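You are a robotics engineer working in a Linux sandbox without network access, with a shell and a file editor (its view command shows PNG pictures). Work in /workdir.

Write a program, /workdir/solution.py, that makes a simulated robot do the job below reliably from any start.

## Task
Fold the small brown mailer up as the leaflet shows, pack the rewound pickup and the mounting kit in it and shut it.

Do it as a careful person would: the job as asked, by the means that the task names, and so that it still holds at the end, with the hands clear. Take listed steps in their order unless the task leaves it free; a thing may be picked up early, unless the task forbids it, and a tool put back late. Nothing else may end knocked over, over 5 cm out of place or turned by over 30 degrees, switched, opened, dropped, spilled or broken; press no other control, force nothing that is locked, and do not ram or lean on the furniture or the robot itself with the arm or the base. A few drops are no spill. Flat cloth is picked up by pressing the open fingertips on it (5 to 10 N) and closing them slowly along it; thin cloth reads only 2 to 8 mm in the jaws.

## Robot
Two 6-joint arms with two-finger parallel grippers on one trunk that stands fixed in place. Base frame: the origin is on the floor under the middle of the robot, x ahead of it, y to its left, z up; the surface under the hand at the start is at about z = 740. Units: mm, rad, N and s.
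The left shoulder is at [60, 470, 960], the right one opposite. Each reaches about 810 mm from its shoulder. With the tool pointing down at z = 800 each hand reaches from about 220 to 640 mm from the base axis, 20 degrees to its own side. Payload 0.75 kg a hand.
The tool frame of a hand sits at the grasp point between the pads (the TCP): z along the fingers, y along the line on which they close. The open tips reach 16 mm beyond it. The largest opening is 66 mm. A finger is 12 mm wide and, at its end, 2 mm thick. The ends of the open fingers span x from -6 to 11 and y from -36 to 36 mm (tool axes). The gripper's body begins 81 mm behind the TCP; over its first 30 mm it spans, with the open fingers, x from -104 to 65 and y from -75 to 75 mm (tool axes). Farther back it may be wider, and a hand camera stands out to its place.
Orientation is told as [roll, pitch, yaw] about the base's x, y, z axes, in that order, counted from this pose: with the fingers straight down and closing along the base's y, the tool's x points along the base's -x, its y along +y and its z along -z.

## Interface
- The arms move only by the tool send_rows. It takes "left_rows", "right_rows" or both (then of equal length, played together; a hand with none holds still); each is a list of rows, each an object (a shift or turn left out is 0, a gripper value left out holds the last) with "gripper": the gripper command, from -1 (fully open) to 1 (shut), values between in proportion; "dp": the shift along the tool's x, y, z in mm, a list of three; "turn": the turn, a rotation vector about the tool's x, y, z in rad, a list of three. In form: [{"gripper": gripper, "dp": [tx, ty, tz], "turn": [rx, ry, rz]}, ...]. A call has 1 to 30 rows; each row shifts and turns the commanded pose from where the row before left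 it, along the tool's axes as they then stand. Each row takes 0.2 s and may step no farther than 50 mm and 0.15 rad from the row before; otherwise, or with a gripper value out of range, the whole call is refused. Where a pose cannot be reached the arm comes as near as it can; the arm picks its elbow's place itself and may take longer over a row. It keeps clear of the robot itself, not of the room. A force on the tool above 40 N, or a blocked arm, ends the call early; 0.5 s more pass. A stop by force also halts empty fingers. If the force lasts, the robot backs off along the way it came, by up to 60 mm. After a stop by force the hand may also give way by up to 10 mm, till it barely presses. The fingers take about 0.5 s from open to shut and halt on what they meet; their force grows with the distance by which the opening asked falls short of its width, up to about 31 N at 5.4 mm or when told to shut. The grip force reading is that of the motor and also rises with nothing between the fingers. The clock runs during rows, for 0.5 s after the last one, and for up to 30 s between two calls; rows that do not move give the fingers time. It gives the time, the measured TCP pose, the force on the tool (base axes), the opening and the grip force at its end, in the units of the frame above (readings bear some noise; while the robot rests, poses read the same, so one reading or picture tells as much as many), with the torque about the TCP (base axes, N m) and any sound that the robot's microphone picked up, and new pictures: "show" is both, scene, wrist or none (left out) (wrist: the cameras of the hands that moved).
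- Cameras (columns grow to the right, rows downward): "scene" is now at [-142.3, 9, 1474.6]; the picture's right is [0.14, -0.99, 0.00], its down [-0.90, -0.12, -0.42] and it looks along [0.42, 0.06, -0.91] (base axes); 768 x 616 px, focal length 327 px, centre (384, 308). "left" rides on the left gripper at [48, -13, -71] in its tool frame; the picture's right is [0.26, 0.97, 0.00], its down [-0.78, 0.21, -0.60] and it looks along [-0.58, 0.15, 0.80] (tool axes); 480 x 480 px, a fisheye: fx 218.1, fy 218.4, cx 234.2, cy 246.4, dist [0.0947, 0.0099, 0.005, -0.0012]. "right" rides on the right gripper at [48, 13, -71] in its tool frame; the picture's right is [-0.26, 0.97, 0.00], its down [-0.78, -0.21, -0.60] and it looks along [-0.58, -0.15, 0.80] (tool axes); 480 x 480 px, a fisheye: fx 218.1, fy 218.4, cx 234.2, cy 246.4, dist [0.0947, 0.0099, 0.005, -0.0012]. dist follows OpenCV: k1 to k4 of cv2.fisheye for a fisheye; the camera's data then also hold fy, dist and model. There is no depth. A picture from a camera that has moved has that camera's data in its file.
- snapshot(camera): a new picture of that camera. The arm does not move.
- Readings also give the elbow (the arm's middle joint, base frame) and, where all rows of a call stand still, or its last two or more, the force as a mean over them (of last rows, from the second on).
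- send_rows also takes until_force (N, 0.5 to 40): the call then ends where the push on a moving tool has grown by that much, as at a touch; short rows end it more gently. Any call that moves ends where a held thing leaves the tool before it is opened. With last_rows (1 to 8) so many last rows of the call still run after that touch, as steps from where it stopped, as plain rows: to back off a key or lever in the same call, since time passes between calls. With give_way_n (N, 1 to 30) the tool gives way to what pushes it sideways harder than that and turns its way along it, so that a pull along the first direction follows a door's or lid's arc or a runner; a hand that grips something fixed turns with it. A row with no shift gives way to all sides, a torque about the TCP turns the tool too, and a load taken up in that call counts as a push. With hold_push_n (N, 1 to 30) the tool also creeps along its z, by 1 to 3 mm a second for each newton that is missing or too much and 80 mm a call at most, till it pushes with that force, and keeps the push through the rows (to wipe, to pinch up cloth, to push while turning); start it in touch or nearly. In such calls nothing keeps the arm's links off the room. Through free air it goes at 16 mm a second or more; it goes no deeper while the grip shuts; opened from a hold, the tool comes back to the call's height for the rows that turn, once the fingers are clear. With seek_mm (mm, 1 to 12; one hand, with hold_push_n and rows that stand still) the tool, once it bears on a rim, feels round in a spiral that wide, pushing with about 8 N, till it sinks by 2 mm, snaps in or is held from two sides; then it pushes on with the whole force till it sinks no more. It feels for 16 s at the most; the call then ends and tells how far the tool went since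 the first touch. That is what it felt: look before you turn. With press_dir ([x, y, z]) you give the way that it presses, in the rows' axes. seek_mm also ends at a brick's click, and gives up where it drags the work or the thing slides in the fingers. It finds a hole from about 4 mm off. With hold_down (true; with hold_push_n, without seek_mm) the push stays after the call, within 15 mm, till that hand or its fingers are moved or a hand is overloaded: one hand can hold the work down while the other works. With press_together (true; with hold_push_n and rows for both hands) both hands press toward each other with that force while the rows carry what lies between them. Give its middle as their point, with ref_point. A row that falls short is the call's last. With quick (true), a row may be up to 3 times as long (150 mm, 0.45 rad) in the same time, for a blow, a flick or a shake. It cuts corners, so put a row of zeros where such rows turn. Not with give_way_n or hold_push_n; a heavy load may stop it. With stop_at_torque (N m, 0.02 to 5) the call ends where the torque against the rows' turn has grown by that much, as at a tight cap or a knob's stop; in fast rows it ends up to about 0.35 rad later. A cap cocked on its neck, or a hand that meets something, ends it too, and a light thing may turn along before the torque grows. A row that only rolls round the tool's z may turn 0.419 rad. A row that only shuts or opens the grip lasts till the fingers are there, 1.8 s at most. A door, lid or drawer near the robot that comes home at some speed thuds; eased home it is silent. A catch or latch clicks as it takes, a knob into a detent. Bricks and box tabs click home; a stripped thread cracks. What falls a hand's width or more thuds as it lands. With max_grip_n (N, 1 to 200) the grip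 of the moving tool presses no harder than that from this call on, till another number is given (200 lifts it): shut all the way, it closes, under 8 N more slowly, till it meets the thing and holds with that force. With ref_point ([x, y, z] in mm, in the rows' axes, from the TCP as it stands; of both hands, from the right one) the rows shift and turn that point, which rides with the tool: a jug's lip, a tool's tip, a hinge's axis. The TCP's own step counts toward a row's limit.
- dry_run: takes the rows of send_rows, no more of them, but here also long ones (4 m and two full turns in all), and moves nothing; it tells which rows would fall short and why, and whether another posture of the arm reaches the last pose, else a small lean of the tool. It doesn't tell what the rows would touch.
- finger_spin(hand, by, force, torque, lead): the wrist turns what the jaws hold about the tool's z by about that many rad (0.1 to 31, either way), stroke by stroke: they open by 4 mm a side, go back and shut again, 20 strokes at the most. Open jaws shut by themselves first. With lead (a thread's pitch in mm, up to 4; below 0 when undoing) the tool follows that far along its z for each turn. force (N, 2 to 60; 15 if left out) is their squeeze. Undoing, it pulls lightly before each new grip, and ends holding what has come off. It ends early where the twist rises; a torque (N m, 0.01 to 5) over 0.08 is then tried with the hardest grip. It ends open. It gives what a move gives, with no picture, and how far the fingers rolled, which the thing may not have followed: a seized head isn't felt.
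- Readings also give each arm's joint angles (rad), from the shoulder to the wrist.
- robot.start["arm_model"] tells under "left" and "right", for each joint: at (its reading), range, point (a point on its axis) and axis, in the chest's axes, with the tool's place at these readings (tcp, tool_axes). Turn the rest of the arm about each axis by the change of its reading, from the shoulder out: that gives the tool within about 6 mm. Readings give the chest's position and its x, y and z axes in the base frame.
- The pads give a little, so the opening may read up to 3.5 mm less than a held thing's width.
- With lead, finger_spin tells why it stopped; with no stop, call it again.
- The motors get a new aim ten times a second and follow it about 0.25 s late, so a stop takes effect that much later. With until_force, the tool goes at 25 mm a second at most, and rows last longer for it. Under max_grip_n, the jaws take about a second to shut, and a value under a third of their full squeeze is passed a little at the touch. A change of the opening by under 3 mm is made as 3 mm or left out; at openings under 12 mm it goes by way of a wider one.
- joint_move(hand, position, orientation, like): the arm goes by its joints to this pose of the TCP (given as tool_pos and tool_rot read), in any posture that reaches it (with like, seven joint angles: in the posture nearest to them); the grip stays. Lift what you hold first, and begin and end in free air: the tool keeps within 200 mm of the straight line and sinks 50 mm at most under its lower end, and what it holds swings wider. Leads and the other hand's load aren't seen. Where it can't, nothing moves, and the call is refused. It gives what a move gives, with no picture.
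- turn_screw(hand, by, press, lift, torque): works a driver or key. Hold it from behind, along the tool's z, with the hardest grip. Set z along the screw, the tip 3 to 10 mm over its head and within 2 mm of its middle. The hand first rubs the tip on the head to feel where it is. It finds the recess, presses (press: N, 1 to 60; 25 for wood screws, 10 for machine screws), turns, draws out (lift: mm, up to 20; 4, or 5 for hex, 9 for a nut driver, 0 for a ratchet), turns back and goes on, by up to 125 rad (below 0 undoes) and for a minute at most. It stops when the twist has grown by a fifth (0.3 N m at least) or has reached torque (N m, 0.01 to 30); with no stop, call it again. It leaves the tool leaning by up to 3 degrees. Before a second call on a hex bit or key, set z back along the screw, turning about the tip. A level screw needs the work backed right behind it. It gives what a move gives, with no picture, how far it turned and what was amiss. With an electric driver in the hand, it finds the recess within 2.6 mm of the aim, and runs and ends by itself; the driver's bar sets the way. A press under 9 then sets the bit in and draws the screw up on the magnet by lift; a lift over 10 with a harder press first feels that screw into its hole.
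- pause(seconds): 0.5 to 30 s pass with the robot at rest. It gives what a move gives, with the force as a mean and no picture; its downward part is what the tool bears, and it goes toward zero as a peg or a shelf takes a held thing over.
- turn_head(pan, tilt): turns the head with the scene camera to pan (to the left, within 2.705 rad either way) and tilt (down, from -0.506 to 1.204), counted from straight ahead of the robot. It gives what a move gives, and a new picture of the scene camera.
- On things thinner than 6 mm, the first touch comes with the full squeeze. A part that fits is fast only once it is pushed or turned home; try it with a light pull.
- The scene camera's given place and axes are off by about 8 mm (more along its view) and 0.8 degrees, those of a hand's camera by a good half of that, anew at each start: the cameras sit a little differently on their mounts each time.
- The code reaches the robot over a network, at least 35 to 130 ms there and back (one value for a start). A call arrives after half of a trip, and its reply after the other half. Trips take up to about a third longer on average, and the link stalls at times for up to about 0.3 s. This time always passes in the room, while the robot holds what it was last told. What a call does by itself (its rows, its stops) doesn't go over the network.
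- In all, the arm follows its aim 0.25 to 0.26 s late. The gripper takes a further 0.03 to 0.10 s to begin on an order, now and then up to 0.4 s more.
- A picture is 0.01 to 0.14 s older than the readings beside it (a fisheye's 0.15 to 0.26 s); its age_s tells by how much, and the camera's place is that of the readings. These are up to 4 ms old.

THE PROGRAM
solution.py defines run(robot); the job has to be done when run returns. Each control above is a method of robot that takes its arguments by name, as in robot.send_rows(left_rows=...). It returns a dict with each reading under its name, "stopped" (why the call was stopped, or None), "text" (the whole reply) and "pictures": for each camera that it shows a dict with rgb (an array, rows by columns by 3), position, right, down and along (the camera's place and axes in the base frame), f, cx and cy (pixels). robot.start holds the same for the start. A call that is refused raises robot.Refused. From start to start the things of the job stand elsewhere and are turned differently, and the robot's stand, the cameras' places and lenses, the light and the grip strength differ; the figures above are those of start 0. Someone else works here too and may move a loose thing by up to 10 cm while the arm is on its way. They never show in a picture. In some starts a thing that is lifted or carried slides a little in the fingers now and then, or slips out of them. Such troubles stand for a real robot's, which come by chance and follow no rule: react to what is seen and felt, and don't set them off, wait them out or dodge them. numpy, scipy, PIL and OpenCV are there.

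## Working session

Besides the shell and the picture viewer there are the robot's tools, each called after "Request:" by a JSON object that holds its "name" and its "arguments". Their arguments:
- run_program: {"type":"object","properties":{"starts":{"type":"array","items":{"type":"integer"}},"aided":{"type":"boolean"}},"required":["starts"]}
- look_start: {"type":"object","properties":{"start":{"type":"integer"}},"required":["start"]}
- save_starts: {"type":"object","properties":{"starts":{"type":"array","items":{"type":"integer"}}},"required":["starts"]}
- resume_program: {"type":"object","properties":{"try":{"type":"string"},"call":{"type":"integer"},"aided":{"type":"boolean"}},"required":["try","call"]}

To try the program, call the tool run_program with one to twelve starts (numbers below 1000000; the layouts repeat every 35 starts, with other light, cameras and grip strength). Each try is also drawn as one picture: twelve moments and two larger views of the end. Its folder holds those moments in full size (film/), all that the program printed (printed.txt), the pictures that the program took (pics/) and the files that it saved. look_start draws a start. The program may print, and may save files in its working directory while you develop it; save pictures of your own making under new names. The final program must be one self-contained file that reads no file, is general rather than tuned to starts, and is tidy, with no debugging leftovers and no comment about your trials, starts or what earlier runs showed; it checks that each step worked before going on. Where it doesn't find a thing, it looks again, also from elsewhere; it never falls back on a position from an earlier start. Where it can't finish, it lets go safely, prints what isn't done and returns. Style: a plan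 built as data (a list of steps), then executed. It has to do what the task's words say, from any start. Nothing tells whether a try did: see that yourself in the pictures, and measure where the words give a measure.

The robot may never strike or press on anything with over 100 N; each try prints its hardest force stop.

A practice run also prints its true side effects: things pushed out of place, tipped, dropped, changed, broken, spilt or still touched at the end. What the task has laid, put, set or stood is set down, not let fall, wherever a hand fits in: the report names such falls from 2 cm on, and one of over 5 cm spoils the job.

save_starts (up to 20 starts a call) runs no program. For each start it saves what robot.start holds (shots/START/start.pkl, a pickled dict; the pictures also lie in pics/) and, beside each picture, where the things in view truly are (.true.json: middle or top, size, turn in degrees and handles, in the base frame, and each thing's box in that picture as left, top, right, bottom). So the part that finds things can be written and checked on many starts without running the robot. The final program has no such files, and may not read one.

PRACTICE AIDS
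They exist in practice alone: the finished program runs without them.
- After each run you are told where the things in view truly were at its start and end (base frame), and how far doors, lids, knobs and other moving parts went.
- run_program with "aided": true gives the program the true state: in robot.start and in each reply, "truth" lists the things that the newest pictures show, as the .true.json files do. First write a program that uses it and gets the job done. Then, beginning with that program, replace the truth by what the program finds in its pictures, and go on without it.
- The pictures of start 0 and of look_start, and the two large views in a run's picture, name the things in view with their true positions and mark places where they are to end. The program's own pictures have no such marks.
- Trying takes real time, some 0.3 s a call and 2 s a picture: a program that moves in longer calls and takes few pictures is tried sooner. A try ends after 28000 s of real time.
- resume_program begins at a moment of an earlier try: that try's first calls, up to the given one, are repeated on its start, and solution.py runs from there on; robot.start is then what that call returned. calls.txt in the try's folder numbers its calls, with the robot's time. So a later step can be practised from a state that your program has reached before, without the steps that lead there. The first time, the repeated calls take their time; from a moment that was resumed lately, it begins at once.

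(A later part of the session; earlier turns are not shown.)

```bash
cd /workdir && wc -l f/*.py && cat f/skills.py
```

```text
  256 f/arm.py
   26 f/body.py
   31 f/cam.py
  179 f/dev.py
  113 f/job.py
  126 f/kin.py
   37 f/model.py
   72 f/plan.py
  904 f/skills.py
  305 f/track.py
 2049 total


OUT, BACK, UP = EX, EY, EZ
OTHER = {"left": "right", "right": "left"}
SQUARE = -math.pi / 2
STATION_Y = 18.0
CLEAR_OF_BOARD_Y = 45.0
BOARD_ASIDE_Y = -345.0
PACKING = (385.0, 0.0)
SET_TIME = 10.0
ATTEMPTS = 3
SIDE_PARTS = (" outer", " top", " inner")


def cos(degrees):
    return math.cos(math.radians(degrees))


def sin(degrees):
    return math.sin(math.radians(degrees))


def lean(out=0.0, back=0.0):
    """The fingers' direction when the hand leans outward and toward the lid by these angles."""
    a = math.hypot(out, back) + 1e-9
    return -vec(out / a * sin(a), back / a * sin(a), cos(a))


def own(job, hand, v):
    """A direction told in the mailer's frame, with X toward the hand's own side."""
    return job.box[:3, :3] @ (np.asarray(v, float) * vec(-SIDE[hand], 1, 1))


def put(job, hand, point, z, x, finger=None, opening=0.0):
    """The tool's pose with its tip, or that of the finger on one side, at a point told as for own()."""
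    R = aim(own(job, hand, z), own(job, hand, x))
    tip = TIP if finger is None else TIP + EY * np.sign(R[:, 1] @ own(job, hand, finger)) * opening / 2
    return at(R, job.box[:3, 3] + own(job, hand, point), tip)


def drawn_back(T, distance):
    return moved(T, -T[:3, 2] * distance)


def parking(hand):
    return at(aim(-EZ, -EY * SIDE[hand]), (330, 480 * SIDE[hand], 930))


def park(job, hand):
    let_go(job, hand)
    if gap(job.arms[hand].goal, parking(hand))[0] > 45:
        job.travel(hand, parking(hand), grip=-1)


def ready(job, hand, x):
    """Brings a hand beside the mailer, rolled for what comes next, where its camera sees that side."""
    let_go(job, hand)
    T = put(job, hand, (190, -10, 120), lean(20), x)
    if max(np.divide(gap(job.arms[hand].goal, T), (15, 0.1))) > 1:
        job.travel(hand, T)


def inspect(job, hand, x, shift=3.0):
    ready(job, hand, x)
    job.look(hand, shift=shift)


def overview(job, hand, x, y):
    """Brings a hand to where its camera sees a place on the table from above."""
    R = aim(vec(0, -0.3 * SIDE[hand], -1), EY * SIDE[hand])
    job.travel(hand, at(R, (np.clip(x, 330, 440), np.clip(y * SIDE[hand] + 120, 100, 480) * SIDE[hand], 900)), grip=-1)


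def find(job, name, centre, reach, floor=0.0):
    """Looks for a thing with the scene camera, and then with the right hand's."""
    for camera in ("scene", "right"):
        if camera == "right":
            overview(job, camera, *centre[:2])
        place = job.spot(camera, name, centre, reach, floor=floor)
        if place is not None:
            job.places[name] = place
            return place
    raise Setback("the %s wasn't found" % name)


def survey(job):
    for hand in SIDE:
        job.sync(hand, parking(hand))
    cameras = ["left", "scene"] if job.attempt else ["scene"]
    if job.attempt:
        overview(job, "left", 380, 100 * job.attempt)
    shots, fresh = job.shoot(*cameras), job.tracker.state()
    job.tracker.hunt(shots[0], (380, 150, SQUARE), 260, 1.2)
    if job.tracker.update(shots, tries=6) < 0.5:
        job.tracker.restore(fresh)
        raise Setback("the flat mailer wasn't found")
    find(job, "board", (400, -170, 0), 230)
    job.note_clutter(shots[-1])


def viewpoint(job, hand, R, shot):
    """The place from which a hand, turned this way, sees most of the blank from near by."""
    arm, rim = job.arms[hand], apply(job.box, RIM_POINT[~RIM_CREASE][::5])
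    far_limit = job.room_ahead(100, 300) - 55

    def worth(T):
        corners = apply(T, hull_corners(hand))
        if corners[:, 0].max() > far_limit or corners[:, 2].min() < TABLE + 60 or not arm.can_take(T, 55):
            return 0.0
        points = apply(inv(T @ arm.mount), rim)
        uv = shot.pixels(points)
        return np.sum((shot.within(uv) & (uv[:, 1] < 225)) / np.maximum(np.linalg.norm(points, axis=1), 200))

    poses = [at(R, (x, y * SIDE[hand], z)) for x, y, z in lattice((380, 140, 850), (90, 200, 25), (30, 40, 25))]
    best = max(poses, key=worth)
    return best if worth(best) > 0.04 else None


def calibrate(job, hand):
    """Learns where the arm truly is from its camera's views of the flat blank."""
    views = [(15, 0, OUT), (30, -20, OUT), (45, 5, -BACK), (5, 15, -BACK),
             (45, 0, -OUT), (40, -10, BACK), (5, -20, BACK)]
    park(job, OTHER[hand])
    job.look()
    mirror, lens = rot(EZ, SQUARE) @ np.diag([-SIDE[hand], 1, 1]), View(job.robot.start["pictures"][hand])
    tracker, before, good = job.tracker, job.tracker.state(), 0
    for out, back, x in views[job.attempt:] + views[:job.attempt]:
        T = viewpoint(job, hand, aim(mirror @ lean(out, back), mirror @ x), lens)
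        if T is None:
            continue
        job.travel(hand, T, grip=-1)
        guess, shots = tracker.state(), job.shoot(hand)
        if tracker.update(shots, tries=10 if good < 2 else 2) > 0.55:
            good += 1
        else:
            tracker.restore(guess)
            job.look()
    if good < 4:
        tracker.restore(before)
        raise Setback("the %s camera's views don't fit the mailer" % hand)


def slide(job, hand, A, B, top):
    """Presses the open fingertips on something flat and draws it from A to B, poses at the table's level."""
    job.follow(hand, [moved(A, EZ * (top + 15))], step=15)
    job.follow(hand, [moved(A, EZ * top)], step=5)
    stops = [A] + line(A, moved(B, unit(B[:3, 3] - A[:3, 3]) * 6), 70, 0.5)
    for stretch in zip(stops, stops[1:]):
        touch = job.arms[hand].now()[2, 3] - A[2, 3]
        job.follow(hand, [moved(T, EZ * (touch - 2)) for T in stretch], step=10, push=-EZ * 9)
    job.follow(hand, [moved(B, EZ * (top + 70))], step=25)


def free_spot(job, R):
    """The point near the board's middle where the open fingertips have most room between the goods."""
    board = on_table(*job.places["board"])

    def room(point):
        tips, rooms = point + np.outer((-34, 34), R[:, 1]), [18.0]
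        for name in ("kit", "pickup"):
            if name in job.places:
                local = np.abs(apply(inv(on_table(*job.places[name])), tips))[:, :2]
                size = vec(THINGS[name].length + 10, THINGS[name].width) / 2
                rooms.append(np.linalg.norm(np.maximum(local - size, 0), axis=1).min())
        return min(rooms) - 0.1 * np.linalg.norm(point - board[:3, 3])

    return max((apply(board, (0, y, 0)) for y in range(-60, 61, 3)), key=room)


def shift_board(job, goal, within):
    arm = job.arms["right"]
    for _ in range(4):
        park(job, "right")
        way = np.subtract(goal[:2], job.places["board"][:2]) / 2
        place = find(job, "board", job.places["board"] + (*way, 0), np.abs(way) + 130)
        turn = 0.0 if len(goal) < 3 else wrap(2 * (goal[2] - place[2])) / 2
        if math.dist(place[:2], goal[:2]) < within and abs(turn) < 0.2:
            return
        job.places = {"board": place}
        for name in {"kit", "pickup"} - job.packed:
            find(job, name, place, 170, floor=THINGS["board"].height)
        carry = on_table(*goal[:2], place[2] + turn) @ inv(on_table(*place))
        axes = [aim(vec(-0.1, 0.2, -1), on_table(*place)[:3, 1] * s) for s in (1, -1)]
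        choices = [at(R, free_spot(job, R)) for R in axes]
        choices = [A for A in choices if arm.can_take(A, 15) and arm.can_take(carry @ A, 15)]
        need(choices, "the board is out of reach")
        A = min(choices, key=lambda A: abs(arm.joints(A)[5]))
        job.travel("right", moved(A, EZ * 55), grip=-1)
        job.board_home = place if job.board_home is None else job.board_home
        slide(job, "right", A, carry @ A, THINGS["board"].height)
    raise Setback("the board didn't go where it should")


def set_board_aside(job):
    shift_board(job, (min(400.0, job.room_ahead(BOARD_ASIDE_Y, 100) - 110), BOARD_ASIDE_Y), 20)


def station_x(job, flat):
    """How far out to work: as far as the front wall needs, but with the flat lid short of what stands there."""
    room = job.room_ahead(STATION_Y, 120)
    wanted = np.clip(room - 315, 385, 398)
    return np.clip(room - 278, 305, wanted) if flat else wanted


def station(job, flat=False):
    """Drags the unfinished mailer to where both hands can work on it."""
    goal = on_table(station_x(job, flat), STATION_Y, SQUARE)

    def press(hand, M, pin, height):
        R = aim(vec(0, -0.55 * SIDE[hand], -1), -EY * SIDE[hand])
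        return at(R, apply(M, (-SIDE[hand] * pin[0], pin[1], height)))

    def reachable_pin(hand):
        pins = [(103, 80)] * flat + [(140, 0), (175, 0)]
        return next((pin for pin in pins if job.arms[hand].can_take(press(hand, job.box, pin, 2))), None)

    for tries in range(6):
        distance, turn = gap(job.box, goal)
        if distance < 8 + 2 * tries and turn < 0.04 + 0.01 * tries:
            return
        for hand in SIDE:
            let_go(job, hand)
        pins = {hand: reachable_pin(hand) for hand in SIDE}
        P = lambda hand, M, height: press(hand, M, pins[hand], height)
        if all(pins.values()):
            for hand in SIDE:
                if gap(job.arms[OTHER[hand]].goal, P(hand, job.box, 30))[0] < 190:
                    park(job, OTHER[hand])
                job.travel(hand, P(hand, job.box, 30), grip=1)
            if job.look(*SIDE) > 12:
                continue
            job.trace({hand: line(job.arms[hand].goal, P(hand, job.box, 2), 6) for hand in SIDE})
            path = line(job.box, moved(goal, unit(goal[:3, 3] - job.box[:3, 3]) * 7), 8, 0.04)
            job.trace({hand: [P(hand, M, 3) for M in path] for hand in SIDE}, -EZ * 6)
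            job.trace({hand: line(job.arms[hand].goal, P(hand, goal, 50), 20) for hand in SIDE})
            job.tracker.reset(PLACE, (*goal[:2, 3], SQUARE), (3, 3, 0.03))
            job.look(*SIDE, shift=9)
        else:
            hand = "left" if job.box[1, 3] > 0 else "right"
            park(job, OTHER[hand])
            A = at(aim(vec(0, -0.3 * SIDE[hand], -1), -EY * SIDE[hand]), apply(job.box, (0, 45 * flat, 0)))
            shift = goal[:3, 3] + EY * max(50 - 20 * tries, 0) * SIDE[hand] - job.box[:3, 3]
            job.travel(hand, moved(A, EZ * 90), grip=-1)
            slide(job, hand, A, moved(A, shift), CARD)
            job.tracker.x[:2] += shift[:2] * 0.9
            job.look(hand, shift=20)
    raise Setback("the mailer didn't go where it should")


def centre_blank(job):
    job.look()
    station(job, flat=True)


def push_ahead(job):
    """With a fingertip at each ear of the standing back wall, pushes the blank out till its front is in easy reach."""
    def P(hand, off):
        return put(job, hand, (100, 46 - 20 * sin(job.fold(hand + " back ear")) - off, 16), lean(45, -10), -BACK)

    if job.attempt:
        job.look()
    x = station_x(job, False)
    if job.box[0, 3] > x - 12:
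        return
    for hand in SIDE:
        ready(job, hand, -BACK)
    job.look(*SIDE)
    for hand in SIDE:
        job.travel(hand, drawn_back(P(hand, 12), 40), grip=1)
    job.trace({hand: line(job.arms[hand].goal, P(hand, 12), 12) for hand in SIDE})
    job.tracker.reset(PLACE, (x, job.box[1, 3], SQUARE), (5, 5, 0.03))
    for off, back in ((0, 0), (15, 0), (15, 70)):
        job.trace({hand: line(job.arms[hand].goal, drawn_back(P(hand, off), back), 8 + off) for hand in SIDE})
    job.look(*SIDE, shift=6)
    need(job.box[0, 3] > x - 15, "the blank didn't go ahead")


PRESS_SPOTS = {
    "base, back": (69, 15, 47, 60),
    "base, front": (69, -27, 47, 46),
    "base, middle": (69, 0, 49, 30),
    "flap": (134, 0, 44, 60),
}


def hold_down(job, spot, hand="right"):
    """Presses the mailer on the table with two fingertips set apart."""
    if job.holds.get(hand) == spot:
        return
    X, Y, out, opening = PRESS_SPOTS[spot]
    if hand in job.holds:
        let_go(job, hand, 15)
    else:
        ready(job, hand, OUT)
    low = 5.5 * sin(out)
    P = lambda height: put(job, hand, (X, Y, height + low), lean(out), OUT)
    job.travel(hand, drawn_back(P(10), 25), grip=jaws(opening))
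    need(job.look(OTHER[hand]) < 15, "the mailer has moved")
    job.follow(hand, [P(10), P(2)], step=6)
    job.holds[hand] = spot
    job.relax(hand, -EZ * 20)
    need(apply(job.arms[hand].now(), TIP)[2] < TABLE + 9 + low, "the hand didn't come down on the card")


def front_grip(job, hand):
    return put(job, hand, (38, -53, 48), lean(45), -OUT)


def slide_box(job, hand, x, y):
    """With the front wall in the jaws, sets the box square at a place and holds it down there."""
    distance, turn = gap(job.box, on_table(x, y, SQUARE))
    if distance > 14 or turn > 0.07:
        job.tracker.reset(PLACE, (x, y, SQUARE), (6, 6, 0.03))
        job.follow(hand, [front_grip(job, hand)], step=8)
    job.relax(hand, -EZ * 10)


def hold_front(job, hand, x, y=STATION_Y):
    if job.holds.get(hand) == "front wall":
        return
    inspect(job, hand, -OUT)
    job.travel(hand, moved(front_grip(job, hand), EZ * 40), grip=jaws(24))
    need(job.look(hand) < 12, "the mailer has moved")
    job.follow(hand, [front_grip(job, hand)], step=8)
    job.holds[hand] = "front wall"
    job.play({}, {hand: 1}, rest=3)
    slide_box(job, hand, x, y)


def backstop_path(job, hand):
    P = lambda off: put(job, hand, (24, 58 + off, 38), lean(52, 29), OUT)
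    return [moved(P(0), own(job, hand, (170, -20, 70))), moved(P(20), own(job, hand, (70, 0, 20))), P(15), P(-1)]


def let_go(job, hand, far=70.0):
    hold, arm = job.holds.pop(hand, None), job.arms[hand]
    if hold == "front wall":
        job.relax(hand)
        job.play({}, {hand: jaws(13)}, rest=1)
        job.follow(hand, [drawn_back(moved(arm.goal, EZ * up), back) for up, back in ((15, 15), (20, 100))], step=15)
    elif hold in THINGS:
        if holding(job, hold):
            job.follow(hand, [moved(arm.goal, EZ * (TABLE + 105 - arm.goal[2, 3]))], step=15)
            leave_box(job)
            job.travel(hand, moved(job.fetched_from, EZ * 80))
            job.follow(hand, [job.fetched_from], step=8)
        release(job, hold)
    elif hold == "back wall":
        job.follow(hand, backstop_path(job, hand)[-2::-1], step=15)
    elif hold:
        job.follow(hand, [drawn_back(moved(arm.goal, EZ * 10), back) for back in (0, far)], step=20)


def at_edge(job, hand, edge, x, offset, opening=66.0):
    """The tool's pose with the tip of the outer finger this far from a flat flap's edge."""
    return put(job, hand, vec(*edge, 0) + offset, lean(4), x, OUT, opening)


def view_flap(job, hand, edge, x):
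    """Looks at a flap from close above, with the open fingers to both sides of it."""
    job.travel(hand, at_edge(job, hand, edge, x, UP * 25 + OUT * 5), grip=-1)
    job.look(hand)


def scoop(job, hand, edge, radius, x):
    """The outer finger presses on a flap's cut edge and takes it up by friction; gives the angle it should keep."""
    arm, grip, press = job.arms[hand], 42, 11 + job.attempt
< truncated lines 380-558 >
...t: astride_side(job, hand, X, z, out, 0)
    outer, top, inner = side_folds(job, hand)
    if outer < 30:
        X = 89.2 + 59.1 * cos(outer) + 6.7 * cos(top) + 59 * cos(inner)
        z = max(59.1 * sin(outer) + 6.7 * sin(top) + 59 * sin(inner) - 23.5, 8)
        job.travel(hand, P(X + 30, z + 40, 40), grip=1)
        job.follow(hand, [P(X, z, 40)])
        way_up = [P(185, 13, 43), P(152, 19, 47), P(141, 42, 47)]
    else:
        job.travel(hand, P(175, 75, 47), grip=1)
        way_up = [P(150, 58, 47)]
    job.follow(hand, way_up + [P(119, 62, 47), P(100, 68, 50)], step=7)
    job.follow(hand, [P(84, 72, 56)], step=5)
    work_side(job, hand, [(X, z, 58, 0, 0) for X, z in ((76, 68), (68, 62), (64, 58))])
    job.relax(hand, own(job, hand, (-2, 0, -15)))
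    more = np.clip((31 - np.linalg.norm(job.arms[hand].force)) / 1.5, 0, 12)
    job.relax(hand, own(job, hand, (-4, 0, -15 - more)))
    job.creased.add(hand)
    job.wait(SET_TIME)
    job.follow(hand, [P(75, 72, 56), P(125, 80, 45)], step=8)


def seat_side(job, hand, standing):
    """Takes the side between the jaws, stands it up, closes it and strokes its inner panel down to the slot."""
    P = lambda *waypoint: astride_side(job, hand, *waypoint)
    way_in = [(92, 62, 35, 0, 40), (75, 66, 35, 6, 40), (62, 68, 32, 12, 38), (55, 62, 24, 20, 36),
              (53, 50, 14, 28, 36), (53, 35, 5, 31, 36), (53, 22, 0, 28, 36)][2 * standing:]
    job.travel(hand, drawn_back(P(*way_in[0]), 39), grip=jaws(40))
    work_side(job, hand, way_in)
    for squeeze, push in ((14, 23), (18, 27), (12, 27)):
        job.follow(hand, [P(70, 24, -3, 27, 17)], step=4, grip=jaws(17), ramp=True)
        job.follow(hand, [P(75, 17, -3, 27, 10)], step=2, grip=1, rest=3, max_grip_n=squeeze)
        if not job.clicks:
            job.relax(hand, -EZ * push)
        for _ in range(4):
            if not job.clicks:
                job.wait(2)
        job.relax(hand)
        job.play({}, {hand: jaws(17)}, rest=2, max_grip_n=200)
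        if job.clicks:
            break
    job.follow(hand, [P(67, 22, 0, 27, 24), P(67, 80, 0, 27, 24)], step=10, grip=jaws(24))


def press_side(job, hand):
    """Presses on top of the doubled wall, which drives its tab home."""
    P = lambda z: put(job, hand, (77.5, 0, z), lean(6, -20), OUT)
    job.travel(hand, P(85), grip=1)
    job.follow(hand, [P(70), P(59)], step=4)
    job.relax(hand, -EZ * 16)
    job.wait(1)
    job.follow(hand, [P(85)], step=10)


def view_side(job, hand):
    """Finds out how far a side is rolled; gives whether it stands."""
    parts = [hand + part for part in SIDE_PARTS]
    for part in parts:
        job.expect(part, 55, 32)
    ready(job, hand, -BACK)
    states = ((3, 3, 35), (5, 10, 58), (45, 10, 50), (50, 52, 40), (47, 35, 72), (90, 70, 108), (90, 83, 96))
    job.look(hand, shift=8, guesses=[dict(zip(parts, state)) for state in states])
    return job.fold(parts[0]) > 80


def roll_side(job, hand):
    """Raises a side, rolls it over the ears and locks it."""
    standing = False
    if job.attempt:
        standing = view_side(job, hand)
        lift_side(job, hand)
    else:
        job.clicks = 0
    if hand not in job.creased:
        crease_top(job, hand)
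    if not job.clicks:
        seat_side(job, hand, standing)
    if not job.clicks and view_side(job, hand):
        press_side(job, hand)
    need(job.clicks, "the side's tab didn't click into its slot")
    for part, angle in zip(SIDE_PARTS + (" back ear", " front ear"), (90, 83, 96, 90, 90)):
        job.expect(hand + part, angle, 1)
    inspect(job, hand, -BACK, shift=5)


def fold_wing(job, hand, x):
    """Sweeps a wing of the standing lid round, well past square."""
    wing = hand + " wing"

    def P(angle):
        along, behind = OUT * cos(angle) - BACK * sin(angle), OUT * sin(angle) + BACK * cos(angle)
        Y = 49.5 + 94 * cos(job.fold("back")) - 35 * sin(job.fold("lid"))
        hinge = vec(72, Y - 3 * cos(angle) * (angle > 10), 94)
        return put(job, hand, hinge + along * 31 + behind * (2.5 + 4.5 * abs(cos(angle))), lean(58), -BACK)

    ready(job, hand, -BACK)
    hold_front(job, OTHER[hand], x)
    job.look(hand, shift=5)
    for far in (160, 168):
        if job.fold(wing) > 72:
            return
        start = min(job.fold(wing), 55) - 30
        job.travel(hand, drawn_back(P(start), 60), grip=1)
        job.follow(hand, [P(start)], step=12)
        job.expect(wing, 60, 28)
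        job.follow(hand, [P(angle) for angle in np.linspace(start, far, 14)[1:]], step=8)
        job.wait(SET_TIME)
        job.follow(hand, [P(angle) for angle in np.linspace(far, 75, 6)] + [drawn_back(P(75), 70)], step=15)
        job.expect("lid", job.fold("lid"), 4)
        inspect(job, hand, -BACK)
    need(job.fold(wing) > 65, "the wing didn't stay in")


def holding(job, name):
    return abs(job.arms["right"].opening - THINGS[name].width) < 6


def release(job, name):
    job.holds.pop("right", None)
    job.play({}, {"right": jaws(THINGS[name].width + 9)}, rest=2, max_grip_n=200)
    job.follow("right", [moved(job.arms["right"].goal, EZ * 25)], step=12)


def lies_within(T, place, half):
    return (np.abs(apply(inv(T), (*place[:2], TABLE))[:2]) < half).all()


def in_box(job, X, Y, z):
    """The right hand's pose for goods in the box: it leans to the front to get past the lid."""
    return put(job, "right", (X, Y, z), lean(0, -20), BACK)


def way_in(job, X):
    return [in_box(job, 130, -45, 90), in_box(job, X, -45, 88), in_box(job, X, 0, 86)]


def leave_box(job):
    """Takes the right hand, if it is in or over the box, up and out past the wing."""
    T = job.arms["right"].goal
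    X, Y, z = apply(inv(job.box) @ T, TIP)
    if abs(X) < 110 and abs(Y) < 70:
        job.follow("right", [moved(T, EZ * max(76 - z, 0))] + way_in(job, X)[1::-1], step=25)


def peer_into_box(job, name):
    """The thing's place in the box as the right hand sees it from above, or None."""
    return job.spot("right", name, (*job.box[:2, 3], 0), (45, 70), floor=CARD)


def grips(place, floor):
    """The two poses in which the jaws close on the long sides of a thing, with their tips on what it lies on."""
    ways = [on_table(*place)[:3, 0] * s for s in (1, -1)]
    return [at(aim(along * sin(20) - EZ * cos(20), along), (*place[:2], TABLE + floor)) for along in ways]


def grasp(job, name, A, room, lift):
    """Takes a thing up from a little above the surface that the fingertips feel beside it."""
    hand, arm, thing = "right", job.arms["right"], THINGS[name]
    job.follow(hand, [moved(A, EZ * 30), moved(A, EZ * 8)], step=8, grip=jaws(thing.width + room))
    job.follow(hand, [moved(A, -EZ)], step=3)
    touch = arm.now()[2, 3] - A[2, 3]
    need(touch < 13, "the fingers came down on the %s" % name)
    job.fetched_from = moved(A, EZ * (touch + thing.grip_height))
    job.follow(hand, [job.fetched_from], step=3)
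    job.settle(hand, 1.5, 2)
    job.holds[hand] = name
    job.play({}, {hand: 1}, rest=5, max_grip_n=thing.grip_force)
    need(holding(job, name), "the jaws missed the %s" % name)
    carry(job, name, job.follow, [moved(job.fetched_from, EZ * lift)], step=15)


def carry(job, name, move, *details, **options):
    move("right", *details, **options)
    need(holding(job, name), "the %s slipped out" % name)


def set_for_packing(job):
    distance, turn = gap(job.box, on_table(*PACKING, SQUARE))
    if distance > 18 or turn > 0.12:
        hold_front(job, "left", *PACKING)
        slide_box(job, "left", *PACKING)
    park(job, "left")


def fetch(job, name):
    """Takes a thing up from the board or the table; a box that stands too near is drawn aside meanwhile."""
    hand, board = "right", THINGS["board"]
    park(job, hand)
    place = find(job, name, (390, -200, 0), (170, 270), board.height)
    floor = board.height * lies_within(on_table(*job.places["board"]), place, (65, 85))
    choices = [A for A in grips(place, floor) if job.arms[hand].can_take(A, 20)]
    need(choices, "the %s is out of reach" % name)
    A = max(choices, key=lambda A: A[:3, 0] @ vec(1, 0.3, 0))
    crowded = lies_within(job.box, place, (190, 160))
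    if crowded:
        hold_front(job, "left", PACKING[0], 120)
    job.travel(hand, moved(A, EZ * 80), grip=jaws(THINGS[name].width + 26))
    place = job.spot(hand, name, place, 20, 0.2, floor)
    need(place is not None, "the %s has moved" % name)
    grasp(job, name, min(grips(place, floor), key=lambda B: gap(A, B)[1]), 22, 75)
    if crowded:
        carry(job, name, job.follow, [moved(job.fetched_from, vec(0, -130, 75))], step=25)
        set_for_packing(job)


def retake(job, name, place):
    """Takes up a thing that has slipped into the box, if the jaws have room round it; gives whether they had."""
    back = job.box[:3, 1]
    A = max(grips(place, CARD), key=lambda A: A[:3, 0] @ back)
    X, Y, _ = apply(inv(job.box) @ A, TIP)
    if A[:3, 0] @ back < cos(30) or abs(X) + THINGS[name].width / 2 > 50:
        return False
    grasp(job, name, moved(A, on_table(*place)[:3, 0] * (on_table(*place)[:3, 0] @ back) * (4 - Y)), 11, 40)
    return True


def pack(job, name, X):
    """Sets a thing down on the floor of the box, lengthwise from front to back."""
    hand, thing, place = "right", THINGS[name], None
    leave_box(job)
    ready(job, hand, -BACK)
    set_for_packing(job)
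    job.look(hand, shift=5)
    if job.attempt:
        job.travel(hand, way_in(job, X)[0], grip=jaws(thing.width + 22))
        job.follow(hand, way_in(job, X)[1:], step=25)
        place = peer_into_box(job, name)
    if place is None:
        job.packed.discard(name)
        leave_box(job)
        fetch(job, name)
        carry(job, name, job.travel, way_in(job, X)[0])
        job.look()
        for T in way_in(job, X):
            carry(job, name, job.follow, [T], step=25)
    elif name in job.packed or job.attempt == ATTEMPTS - 1 or not retake(job, name, place):
        job.packed.add(name)
        return leave_box(job)
    level = CARD + 2 + thing.grip_height
    carry(job, name, job.follow, [in_box(job, X, 4, level + 12)], step=10)
    carry(job, name, job.follow, [in_box(job, X, 4, level - 3)], step=4)
    release(job, name)
    job.packed.add(name)
    job.follow(hand, [in_box(job, X, -10, 76)], step=20)
    place = peer_into_box(job, name)
    leave_box(job)
    need(place is not None, "the %s doesn't lie in the box" % name)


def fold_tuck(job, x):
    """Pinches the tuck flap from the side, bends it square and brings the lid part of the way down."""
    hand = "left"

    def P(lid, tuck, deep=9):
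        way = lambda angle: vec(0, cos(job.fold("back") + angle), sin(job.fold("back") + angle))
        point = vec(66 - deep, 51.5, 1.5) + way(0) * 58.9 + way(lid) * 99.7 + way(lid + tuck) * 27
        return put(job, hand, point, way(lid + tuck) * sin(10) - OUT * cos(10), way(lid + tuck))

    if job.attempt:
        ready(job, hand, -BACK)
        hold_front(job, "right", x)
        job.look(hand, shift=5)
    lid, tuck = job.fold("lid"), job.fold("tuck")
    if tuck > 40:
        return
    job.travel(hand, P(lid, tuck, -60), grip=jaws(30))
    job.follow(hand, [P(lid, tuck)], step=10)
    job.settle(hand)
    job.play({}, {hand: 1}, rest=3)
    job.expect("lid", 18, 12)
    job.expect("tuck", 35, 20)
    job.follow(hand, [P(lid + (15 - lid) * t, tuck + (90 - tuck) * t) for t in np.linspace(0.09, 1, 11)], step=8)
    let_go(job, "right")
    job.follow(hand, [P(angle, 90) for angle in np.linspace(20, 50, 7)], step=6)
    job.wait(4)
    job.follow(hand, [P(angle, 25 + 1.3 * angle) for angle in np.linspace(46, 26, 4)], step=8)
    job.play({}, {hand: jaws(16)}, rest=1)
    job.follow(hand, [P(26, 59, -50)], step=12)
    ready(job, "right", -OUT)
    job.look(*SIDE, shift=6)
    need(job.fold("tuck") > 35, "the tuck flap didn't stay bent")


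def view_lid(job, *hands):
    """Finds out how far the lid is down; gives whether it is shut."""
    job.expect("lid", 65, 28)
    job.expect("tuck", 80, 22)
    job.look(*hands, shift=8, guesses=[{"lid": lid, "tuck": tuck} for lid, tuck in ((91, 88), (70, 103), (30, 55))])
    return job.fold("lid") > 86


def shut_lid(job):
    """With one hand behind the box, the other cages the lid's front corner and steers the flap inside."""
    hand, hinge, cage = "left", vec(-26, 51, 60.4), 41
    along, normal = lambda t: vec(0, -sin(t), cos(t)), lambda t: vec(0, cos(t), sin(t))

    def P(Y, z, lid):
        tip = vec(hinge[0], Y, z)
        tilt = next((t for t in range(60) if (tip + normal(t) * cage - hinge) @ normal(lid) > 0), 60)
        return put(job, hand, tip, lean(max(8, 18 - tilt / 2), -tilt), OUT, -BACK, cage)

    Q = lambda Y, z: put(job, hand, (hinge[0], Y, z), lean(12, -8), OUT, BACK, 60)
    ready(job, "right", -OUT)
    if job.attempt:
        ready(job, hand, OUT)
        if view_lid(job, *SIDE):
            return
    path = backstop_path(job, "right")
    job.travel("right", path[0], grip=1)
    job.holds["right"] = "back wall"
    job.follow("right", path[1:], step=15)
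    job.look(hand, shift=4)
    lid = job.fold("lid") + job.fold("back") - 88
    _, Y, z = hinge + along(lid) * 99.7 + along(lid + job.fold("tuck")) * 32
    job.travel(hand, moved(P(Y, z + 25, lid), own(job, hand, OUT) * 130), grip=jaws(cage))
    job.follow(hand, [P(Y, z + 25, lid)], step=35)
    job.expect("lid", 55, 18)
    job.expect("tuck", 72, 10)
    steering = ((-39, 123, 39), (-38, 106, 44), (-30, 96, 48), (-30, 83, 57), (-34, 75, 67), (-50, 71, 76))
    for waypoint in [(Y, z, lid)] + [waypoint for waypoint in steering if waypoint[1] < z]:
        job.follow(hand, [P(*waypoint)], step=4)
    job.follow(hand, [Q(-16, 71)], step=2, grip=jaws(60), ramp=True)
    job.follow(hand, [Q(-17, 60)], step=4)
    job.relax(hand, -EZ * 12)
    job.wait(SET_TIME)
    job.follow(hand, [Q(-17, 130)], step=12)
    job.follow(hand, [Q(-17, 180), moved(Q(-17, 180), own(job, hand, OUT) * 130)], step=30)
    ready(job, hand, OUT)
    ready(job, "right", OUT)
    need(view_lid(job, *SIDE), "the lid didn't stay shut")


def clear_boards_place(job):
    """Pushes the shut box to the left, out of the board's way."""
    hand = "right"
    for _ in range(3):
        short = job.board_home[1] + 205 - job.box[1, 3]
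        if short < 5:
            return
        park(job, "left")
        P = lambda X, z: put(job, hand, (X, 0, z), lean(35), -OUT)
        job.travel(hand, P(115, 70), grip=jaws(60))
        job.follow(hand, [P(100, 25)], step=15)
        job.follow(hand, [P(80 - short, 25)], step=10)
        job.follow(hand, [P(100 - short, 30), P(160 - short, 110)], step=25)
        job.tracker.x[:2] += own(job, hand, -OUT * (short + 5))[:2]
        job.look(hand, shift=12)


def put_board_back(job):
    shift_board(job, job.board_home, 18)


def stand_clear(job):
    if job.attempt:
        shut_lid(job)
    for hand in SIDE:
        park(job, hand)
    need(view_lid(job), "the lid has come open")
```

```bash
cd /workdir && cat f/job.py f/plan.py
```

```text
def rounded(length, width, height, radius):
    """Points around the top of a block with rounded corners, and their outward normals."""
    turn = np.linspace(0, 2 * math.pi, 64, endpoint=False) + 0.05
    half = vec(length, width) / 2
    ray = np.c_[np.cos(turn), np.sin(turn)]
    ray *= half / np.abs(ray).max(1, keepdims=True)
    core = np.clip(ray, radius - half, half - radius)
    normal = (ray - core) / np.linalg.norm(ray - core, axis=1, keepdims=True)
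    return np.c_[core + normal * radius, np.full(64, height)], np.c_[normal, np.zeros(64)]


def blue_cue(inside, outside):
    return np.tanh((outside[..., 1] - inside[..., 1]) / 0.5) * (inside[..., 2] < 0.25) * (outside[..., 2] > 0.3)


def cream_cue(inside, outside):
    paler = outside[..., 1] - inside[..., 1] + 0.7 * np.minimum(inside[..., 0] - outside[..., 0], 0.5)
    return np.tanh(paler / 0.4) * (inside[..., 1] > -0.08) * (inside[..., 0] > 4.3) * (outside[..., 1] > -0.1)


def grey_cue(inside, outside):
    dull = (inside[..., 0] < outside[..., 0] + 0.6) * (inside[..., 1] > -0.05)
    return np.tanh((outside[..., 2] - inside[..., 2]) / 0.15) * dull


Thing = namedtuple("Thing", "length width height corner side cue enough grip_height grip_force")
THINGS = {
    "board": Thing(120, 160, 8, 2, 4, card_cue, 0.45, None, None),
    "kit": Thing(56, 40, 16, 2, 8, blue_cue, 0.3, 2.0, 9),
    "pickup": Thing(70, 18, 17, 8, 0, cream_cue, 0.58, 4.5, 16),
}
UPTURNED = {"pickup": THINGS["pickup"]._replace(length=80, width=20, cue=grey_cue, enough=0.75)}


class Job(Rig):
    """The robot with what it knows of the table."""

    def __init__(self, robot):
        Rig.__init__(self, robot)
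        self.tracker = Tracker(self.arms)
        self.holds = {}
        self.places = {}
        self.creased = set()
        self.packed = set()
        self.fetched_from = None
        self.attempt = 0
        self.board_home = None
        self.clutter = np.zeros((0, 2))

    @property
    def box(self):
        return self.tracker.box

    def fold(self, name):
        return self.tracker.fold(name)

    def expect(self, name, angle, spread):
        self.tracker.expect(name, angle, spread)

    def shoot(self, *cameras):
        self.wait(0.6)
        return [Shot(name, self.robot.snapshot(camera=name)["pictures"][name], self.arms) for name in cameras]

    def look(self, *hands, shift=3.0, guesses=({},)):
        """Brings the mailer's place and folds up to date; gives how far it had moved."""
        tracker, before, shots = self.tracker, self.box, self.shoot("scene", *hands)
        tracker.loosen(shift)
        guess = tracker.state()
        share = tracker.update(shots, 1 + int(shift // 4), guesses)
        if share < 0.6:
            near = tracker.state()
            tracker.restore(guess)
            tracker.hunt(shots[0], guess[0][PLACE], 130, 0.7)
            wide = tracker.update(shots, 4, guesses)
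            if wide < share + 0.05:
                tracker.restore(near)
            share = max(share, wide)
        if share < 0.4:
            tracker.restore(guess)
            raise Setback("the mailer doesn't look as it should")
        distance, turn = gap(before, self.box)
        return distance + turn * 100

    def match(self, shot, thing, centre, reach, turn, floor):
        """The best place for a thing in a shot, and how well it fits there."""
        points, normals = rounded(thing.length, thing.width, floor + thing.height, thing.corner)
        C = self.tracker.camera(shot)
        coarse = min(thing.width / 4, 8.0) * (1 if np.max(reach) > 40 else 0.6)
        return search(shot, C, points, normals, thing.cue, centre, reach, turn, coarse, thing.side)

    def spot(self, camera, name, centre, reach, turn=math.pi / 2, floor=0.0):
        """The place where a camera sees a thing, either way up, or None."""
        shot = self.shoot(camera)[0]
        for thing in filter(None, (THINGS[name], UPTURNED.get(name))):
            place, fit = self.match(shot, thing, centre, reach, turn, floor)
            if fit > thing.enough:
                return place

    def note_clutter(self, shot):
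        """Keeps the places on the far part of the table where something other than wood or card shows."""
        cells = lattice((620, -100), (140, 400), (5, 5))
        points = np.c_[cells, np.full(len(cells), TABLE)]
        tones = shot.sample(shot.project(points[None], self.tracker.camera(shot)))[0]
        wood = np.median(tones[cells[:, 0] < 520], axis=0)
        white = (tones[:, 2] < 0.55 * wood[2]) & (tones[:, 0] > wood[0] + 0.15)
        off_board = np.linalg.norm(cells - self.places["board"][:2], axis=1) > 115
        self.clutter = cells[(white | (tones[:, 1] > wood[1] + 0.25)) & off_board]

    def room_ahead(self, y, half_width):
        ahead = np.sort(self.clutter[np.abs(self.clutter[:, 1] - y) < half_width, 0])
        return ahead[10] - 3 if len(ahead) > 10 else 760.0


PLAN = [
    ("find the mailer and the board", survey),
    ("measure the left arm", calibrate, "left"),
    ("measure the right arm", calibrate, "right"),
    ("slide the board aside", set_board_aside),
    ("bring the blank between the hands", centre_blank),
    ("measure the right arm over the blank", calibrate, "right"),
    ("measure the left arm over the blank", calibrate, "left"),
    ("bend up the back wall's ear", lift_ear, "back"),
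    ("raise the back wall", raise_wall, "back"),
    ("push the blank ahead", push_ahead),
    ("bend up the front wall's ear", lift_ear, "front"),
    ("raise the front wall", raise_wall, "front"),
    ("fold in the left front ear", fold_ear, "left", "front"),
    ("fold in the left back ear", fold_ear, "left", "back"),
    ("square the back wall", square_wall, "back"),
    ("square the front wall", square_wall, "front"),
    ("bend up the left side", lift_side, "left"),
    ("roll and lock the left side", roll_side, "left"),
    ("fold in the right front ear", fold_ear, "right", "front"),
    ("fold in the right back ear", fold_ear, "right", "back"),
    ("bend up the right side", lift_side, "right"),
    ("roll and lock the right side", roll_side, "right"),
    ("fold in the right wing", fold_wing, "right", 385),
    ("pack the pickup", pack, "pickup", 27),
    ("pack the mounting kit", pack, "kit", -21),
    ("fold in the left wing", fold_wing, "left", 365),
    ("bend the tuck flap", fold_tuck, 365),
    ("shut the lid", shut_lid),
    ("make room for the board", clear_boards_place),
    ("slide the board back", put_board_back),
    ("take the hands away", stand_clear),
]


def stand_down(job):
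    """Frees both hands, the working one first, and takes them up from the table."""
    for hand in sorted(SIDE, key=lambda hand: hand in job.holds):
        arm = job.arms[hand]
        try:
            if hand in job.holds:
                let_go(job, hand)
            elif apply(arm.now(), TIP)[2] < TABLE + 100 or arm.opening < 5:
                job.relax(hand)
                job.play({}, {hand: jaws(min(max(arm.opening + 8, 18), 66))}, rest=1, max_grip_n=200)
                job.follow(hand, [drawn_back(moved(arm.goal, EZ * 15), 75)], step=15)
            job.sync(hand)
        except Exception:
            continue


def carry_out(job, skill, details):
    """Tries a step until it works or the attempts are used up; gives what went wrong, or None."""
    for job.attempt in range(ATTEMPTS):
        try:
            return skill(job, *details)
        except Exception as setback:
            trouble = str(setback)
            stand_down(job)
    return trouble


def run(robot):
    job = Job(robot)
    for number, (_, skill, *details) in enumerate(PLAN):
        trouble = carry_out(job, skill, details)
        if trouble:
            print("Gave up: %s. Not done: %s." % (trouble, "; ".join(step[0] for step in PLAN[number:])))
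            return
    print("The mailer is folded, packed and shut.")
```

```bash
cd /workdir && sed -n 372,565p f/skills.py
```

```text
    job.relax(hand, -EZ * 4)
    job.play({}, {hand: jaws(grip)}, rest=1)
    ground = apply(arm.now(), TIP)[2] - apply(P(vec(0, 0, 0)), TIP)[2]
    job.follow(hand, [P(arc(0, press) + UP * min(ground - 1, 2))], step=6)
    lifted = angle = 0.0
    while angle < 75:
        lifted += min(3 + lifted / 6, 10)
        angle = math.degrees(lifted / radius)
        job.follow(hand, [P(arc(angle, np.interp(angle, [20, 70], [press, press / 2])))], step=4)
        if angle < 30 and (arm.now()[:3, 3] - arm.goal[:3, 3]) @ own(job, hand, outward(angle)) < 1.3:
            break
    job.follow(hand, [P(arc(angle, -12)), P(arc(angle, -12) + UP * 15)], step=8)
    return max(0.45 * (angle - 11), 0)


def lift_ear(job, wall):
    """Bends up the left ear of a wall, so that the jaws get round it."""
    hand, ear, edge = "left", "left %s ear" % wall, (126, 76 if wall == "back" else -76)
    above = lambda: at_edge(job, hand, edge, -BACK, UP * 65 + OUT * 5)
    if job.attempt:
        job.look()
    station(job, flat=wall == "back")
    if job.fold(wall) > 15:
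        return
    ready(job, hand, -BACK)
    hold_down(job, "base, " + wall)
    if job.attempt:
        job.expect(ear, 15, 14)
    for _ in range(6):
        view_flap(job, hand, edge, -BACK)
        if job.fold(ear) > 22:
            job.follow(hand, [above()], step=20)
            return ready(job, hand, -BACK)
        job.expect(ear, scoop(job, hand, edge, 46, -BACK), 14)
        job.follow(hand, [above()], step=15, grip=-1)
    raise Setback("the ear didn't come up")


def raise_wall(job, wall):
    """Takes a wall by its ear and folds it far over, so that it stands when it springs back."""
    hand, ear, s = "left", "left %s ear" % wall, 1 if wall == "back" else -1

    def P(angle, deep=11):
        along, out = vec(0, s * cos(angle), sin(angle)), -lean(47)
        across = unit(out - along * (along @ out))
        return put(job, hand, vec(80, s * 51.5, 1.5) + across * 35 + along * 27 - out * deep, -out, along)

    if job.attempt:
        inspect(job, hand, -BACK, shift=8)
    if job.fold(wall) > 62:
        return
    if job.attempt:
        lift_ear(job, wall)
    hold_down(job, "flap")
    start = max(job.fold(wall), 0)
    job.travel(hand, moved(P(start, -35), EZ * 10), grip=jaws(42))
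    job.follow(hand, [P(start, -22), P(start, -7)], step=8)
    job.follow(hand, [P(start)], step=4, grip=jaws(24 + start / 3), ramp=True)
    job.play({}, {hand: 1}, rest=3)
    for name, angle, spread in ((wall, 45, 20), (ear, 15, 14), ("right %s ear" % wall, 0, 8)):
        job.expect(name, angle, spread)
    job.follow(hand, [P(angle) for angle in np.arange(start + 5, 179, 7.5)], step=6)
    job.wait(SET_TIME)
    job.follow(hand, [P(angle) for angle in np.linspace(170, 88, 7)], step=6)
    job.play({}, {hand: jaws(30)}, rest=1)
    job.follow(hand, [P(88, -60)], step=20)
    job.expect(wall, 60, 28)
    inspect(job, hand, -BACK, shift=6)
    need(job.fold(wall) > 62, "the wall didn't stay up")


def steady(job, hand):
    """The other hand holds the mailer for work on this hand's side."""
    if hand == "right":
        let_go(job, "right")
        hold_front(job, "left", station_x(job, False), CLEAR_OF_BOARD_Y)
    elif "right" not in job.holds:
        job.look()
        if job.fold("left outer") < 12:
            station(job)
        elif math.dist(job.box[:2, 3], (station_x(job, False), STATION_Y)) > 25:
            hold_front(job, "right", station_x(job, False))
            let_go(job, "right")
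        ready(job, "left", BACK - OUT)
        hold_down(job, "flap")


def fold_ear(job, hand, wall):
    """Sweeps a standing wall's ear in, well past square."""
    s, ear = 1 if wall == "back" else -1, "%s %s ear" % (hand, wall)
    facing = "%s %s ear" % (hand, "front" if wall == "back" else "back")

    def P(angle):
        t = job.fold(wall) + np.interp(angle, [10, 50, 110, 140], [0, 5, 5, -2])
        up, inward = vec(0, s * cos(t), sin(t)), vec(0, -s * sin(t), cos(t))
        along, behind = OUT * cos(angle) + inward * sin(angle), OUT * sin(angle) - inward * cos(angle)
        point = vec(80, s * 51.5, 1.5) + up * 13 + along * 35 + behind * (2.5 + 4.5 * abs(cos(angle)))
        under_wing = lean(np.interp(angle, [60, 110], [50, 45]), -np.interp(angle, [15, 130], [0, 17]))
        return put(job, hand, point, under_wing if wall == "back" else lean(45), BACK)

    steady(job, hand)
    inspect(job, hand, BACK - OUT)
    for far in (146, 156, 164):
        if job.fold(ear) > 68:
            return
        start = min(job.fold(ear), 60) - 28
        job.travel(hand, drawn_back(P(start), 50), grip=1)
        job.follow(hand, [P(start)], step=12)
        job.expect(ear, 60, 28)
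        job.expect(facing, job.fold(facing), 4 + job.fold(facing) / 12)
        job.follow(hand, [P(angle) for angle in np.linspace(start, far, 14)[1:]], step=8)
        job.wait(SET_TIME)
        job.follow(hand, [drawn_back(P(far), 120)], step=12)
        inspect(job, hand, BACK - OUT)
    need(job.fold(ear) > 60, "the ear didn't stay in")


def square_wall(job, wall):
    """Nudges a wall that has sprung back until it stands nearly upright."""
    hand = "left"

    def P(angle, off):
        if wall == "front":
            return put(job, hand, (66, -51.5 - 42 * cos(angle) - off, 42), lean(45, -5), BACK)
        return put(job, hand, (104, 51.5 + 112 * cos(angle) + off, 112), lean(45), BACK)

    steady(job, hand)
    for far in (95, 99, 104) if wall == "back" else (98, 104, 111):
        start = job.fold(wall)
        if start > 84.5:
            return
        job.travel(hand, drawn_back(P(start, 23), 50), grip=1)
        job.follow(hand, [P(start, 23), P(far, 7)], step=8)
        job.expect(wall, 85, 6)
        job.wait(3)
        job.follow(hand, [P(90, 23), drawn_back(P(90, 23), 50)], step=12)
        inspect(job, hand, BACK - OUT)
    need(job.fold(wall) > 80, "the wall doesn't stand upright")


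def side_folds(job, hand):
    return np.cumsum([job.fold(hand + part) for part in SIDE_PARTS])


def astride_side(job, hand, X, z, out, front, opening=0.0):
    """The tool's pose with the tip of the inner finger at (X, z)."""
    return put(job, hand, (X, front / 8, z), lean(out, -front), -BACK, -OUT, opening)


def work_side(job, hand, waypoints):
    for waypoint in waypoints:
        job.follow(hand, [astride_side(job, hand, *waypoint)], step=5, grip=jaws(waypoint[-1]), ramp=True)
        need(gap(job.arms[hand].now(), job.arms[hand].goal)[0] < 17, "the side wall is stuck")


def lift_side(job, hand):
    """Bends up the last panel of a side, so that a finger gets under it."""
    edge = (205.7, -22)
    steady(job, hand)
    ready(job, hand, BACK)
    if hand == "left":
        hold_down(job, "base, middle")
    for _ in range(5):
        if side_folds(job, hand)[2] > 17:
            return
        view_flap(job, hand, edge, BACK)
        job.expect(hand + " top", 3, 5)
        job.expect(hand + " inner", scoop(job, hand, edge, 60, BACK), 14)
        inspect(job, hand, BACK)
    raise Setback("the side flap didn't come up")


def crease_top(job, hand):
    """Raises the side with the shut fingers and presses their back on it, which sets the upper of its two folds."""
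    P = lambda X, z, out: astride_side(job, hand, X, z, out, 0)
    outer, top, inner = side_folds(job, hand)
    if outer < 30:
        X = 89.2 + 59.1 * cos(outer) + 6.7 * cos(top) + 59 * cos(inner)
        z = max(59.1 * sin(outer) + 6.7 * sin(top) + 59 * sin(inner) - 23.5, 8)
        job.travel(hand, P(X + 30, z + 40, 40), grip=1)
        job.follow(hand, [P(X, z, 40)])
        way_up = [P(185, 13, 43), P(152, 19, 47), P(141, 42, 47)]
    else:
        job.travel(hand, P(175, 75, 47), grip=1)
        way_up = [P(150, 58, 47)]
    job.follow(hand, way_up + [P(119, 62, 47), P(100, 68, 50)], step=7)
    job.follow(hand, [P(84, 72, 56)], step=5)
    work_side(job, hand, [(X, z, 58, 0, 0) for X, z in ((76, 68), (68, 62), (64, 58))])
    job.relax(hand, own(job, hand, (-2, 0, -15)))
    more = np.clip((31 - np.linalg.norm(job.arms[hand].force)) / 1.5, 0, 12)
    job.relax(hand, own(job, hand, (-4, 0, -15 - more)))
    job.creased.add(hand)
    job.wait(SET_TIME)
    job.follow(hand, [P(75, 72, 56), P(125, 80, 45)], step=8)
```

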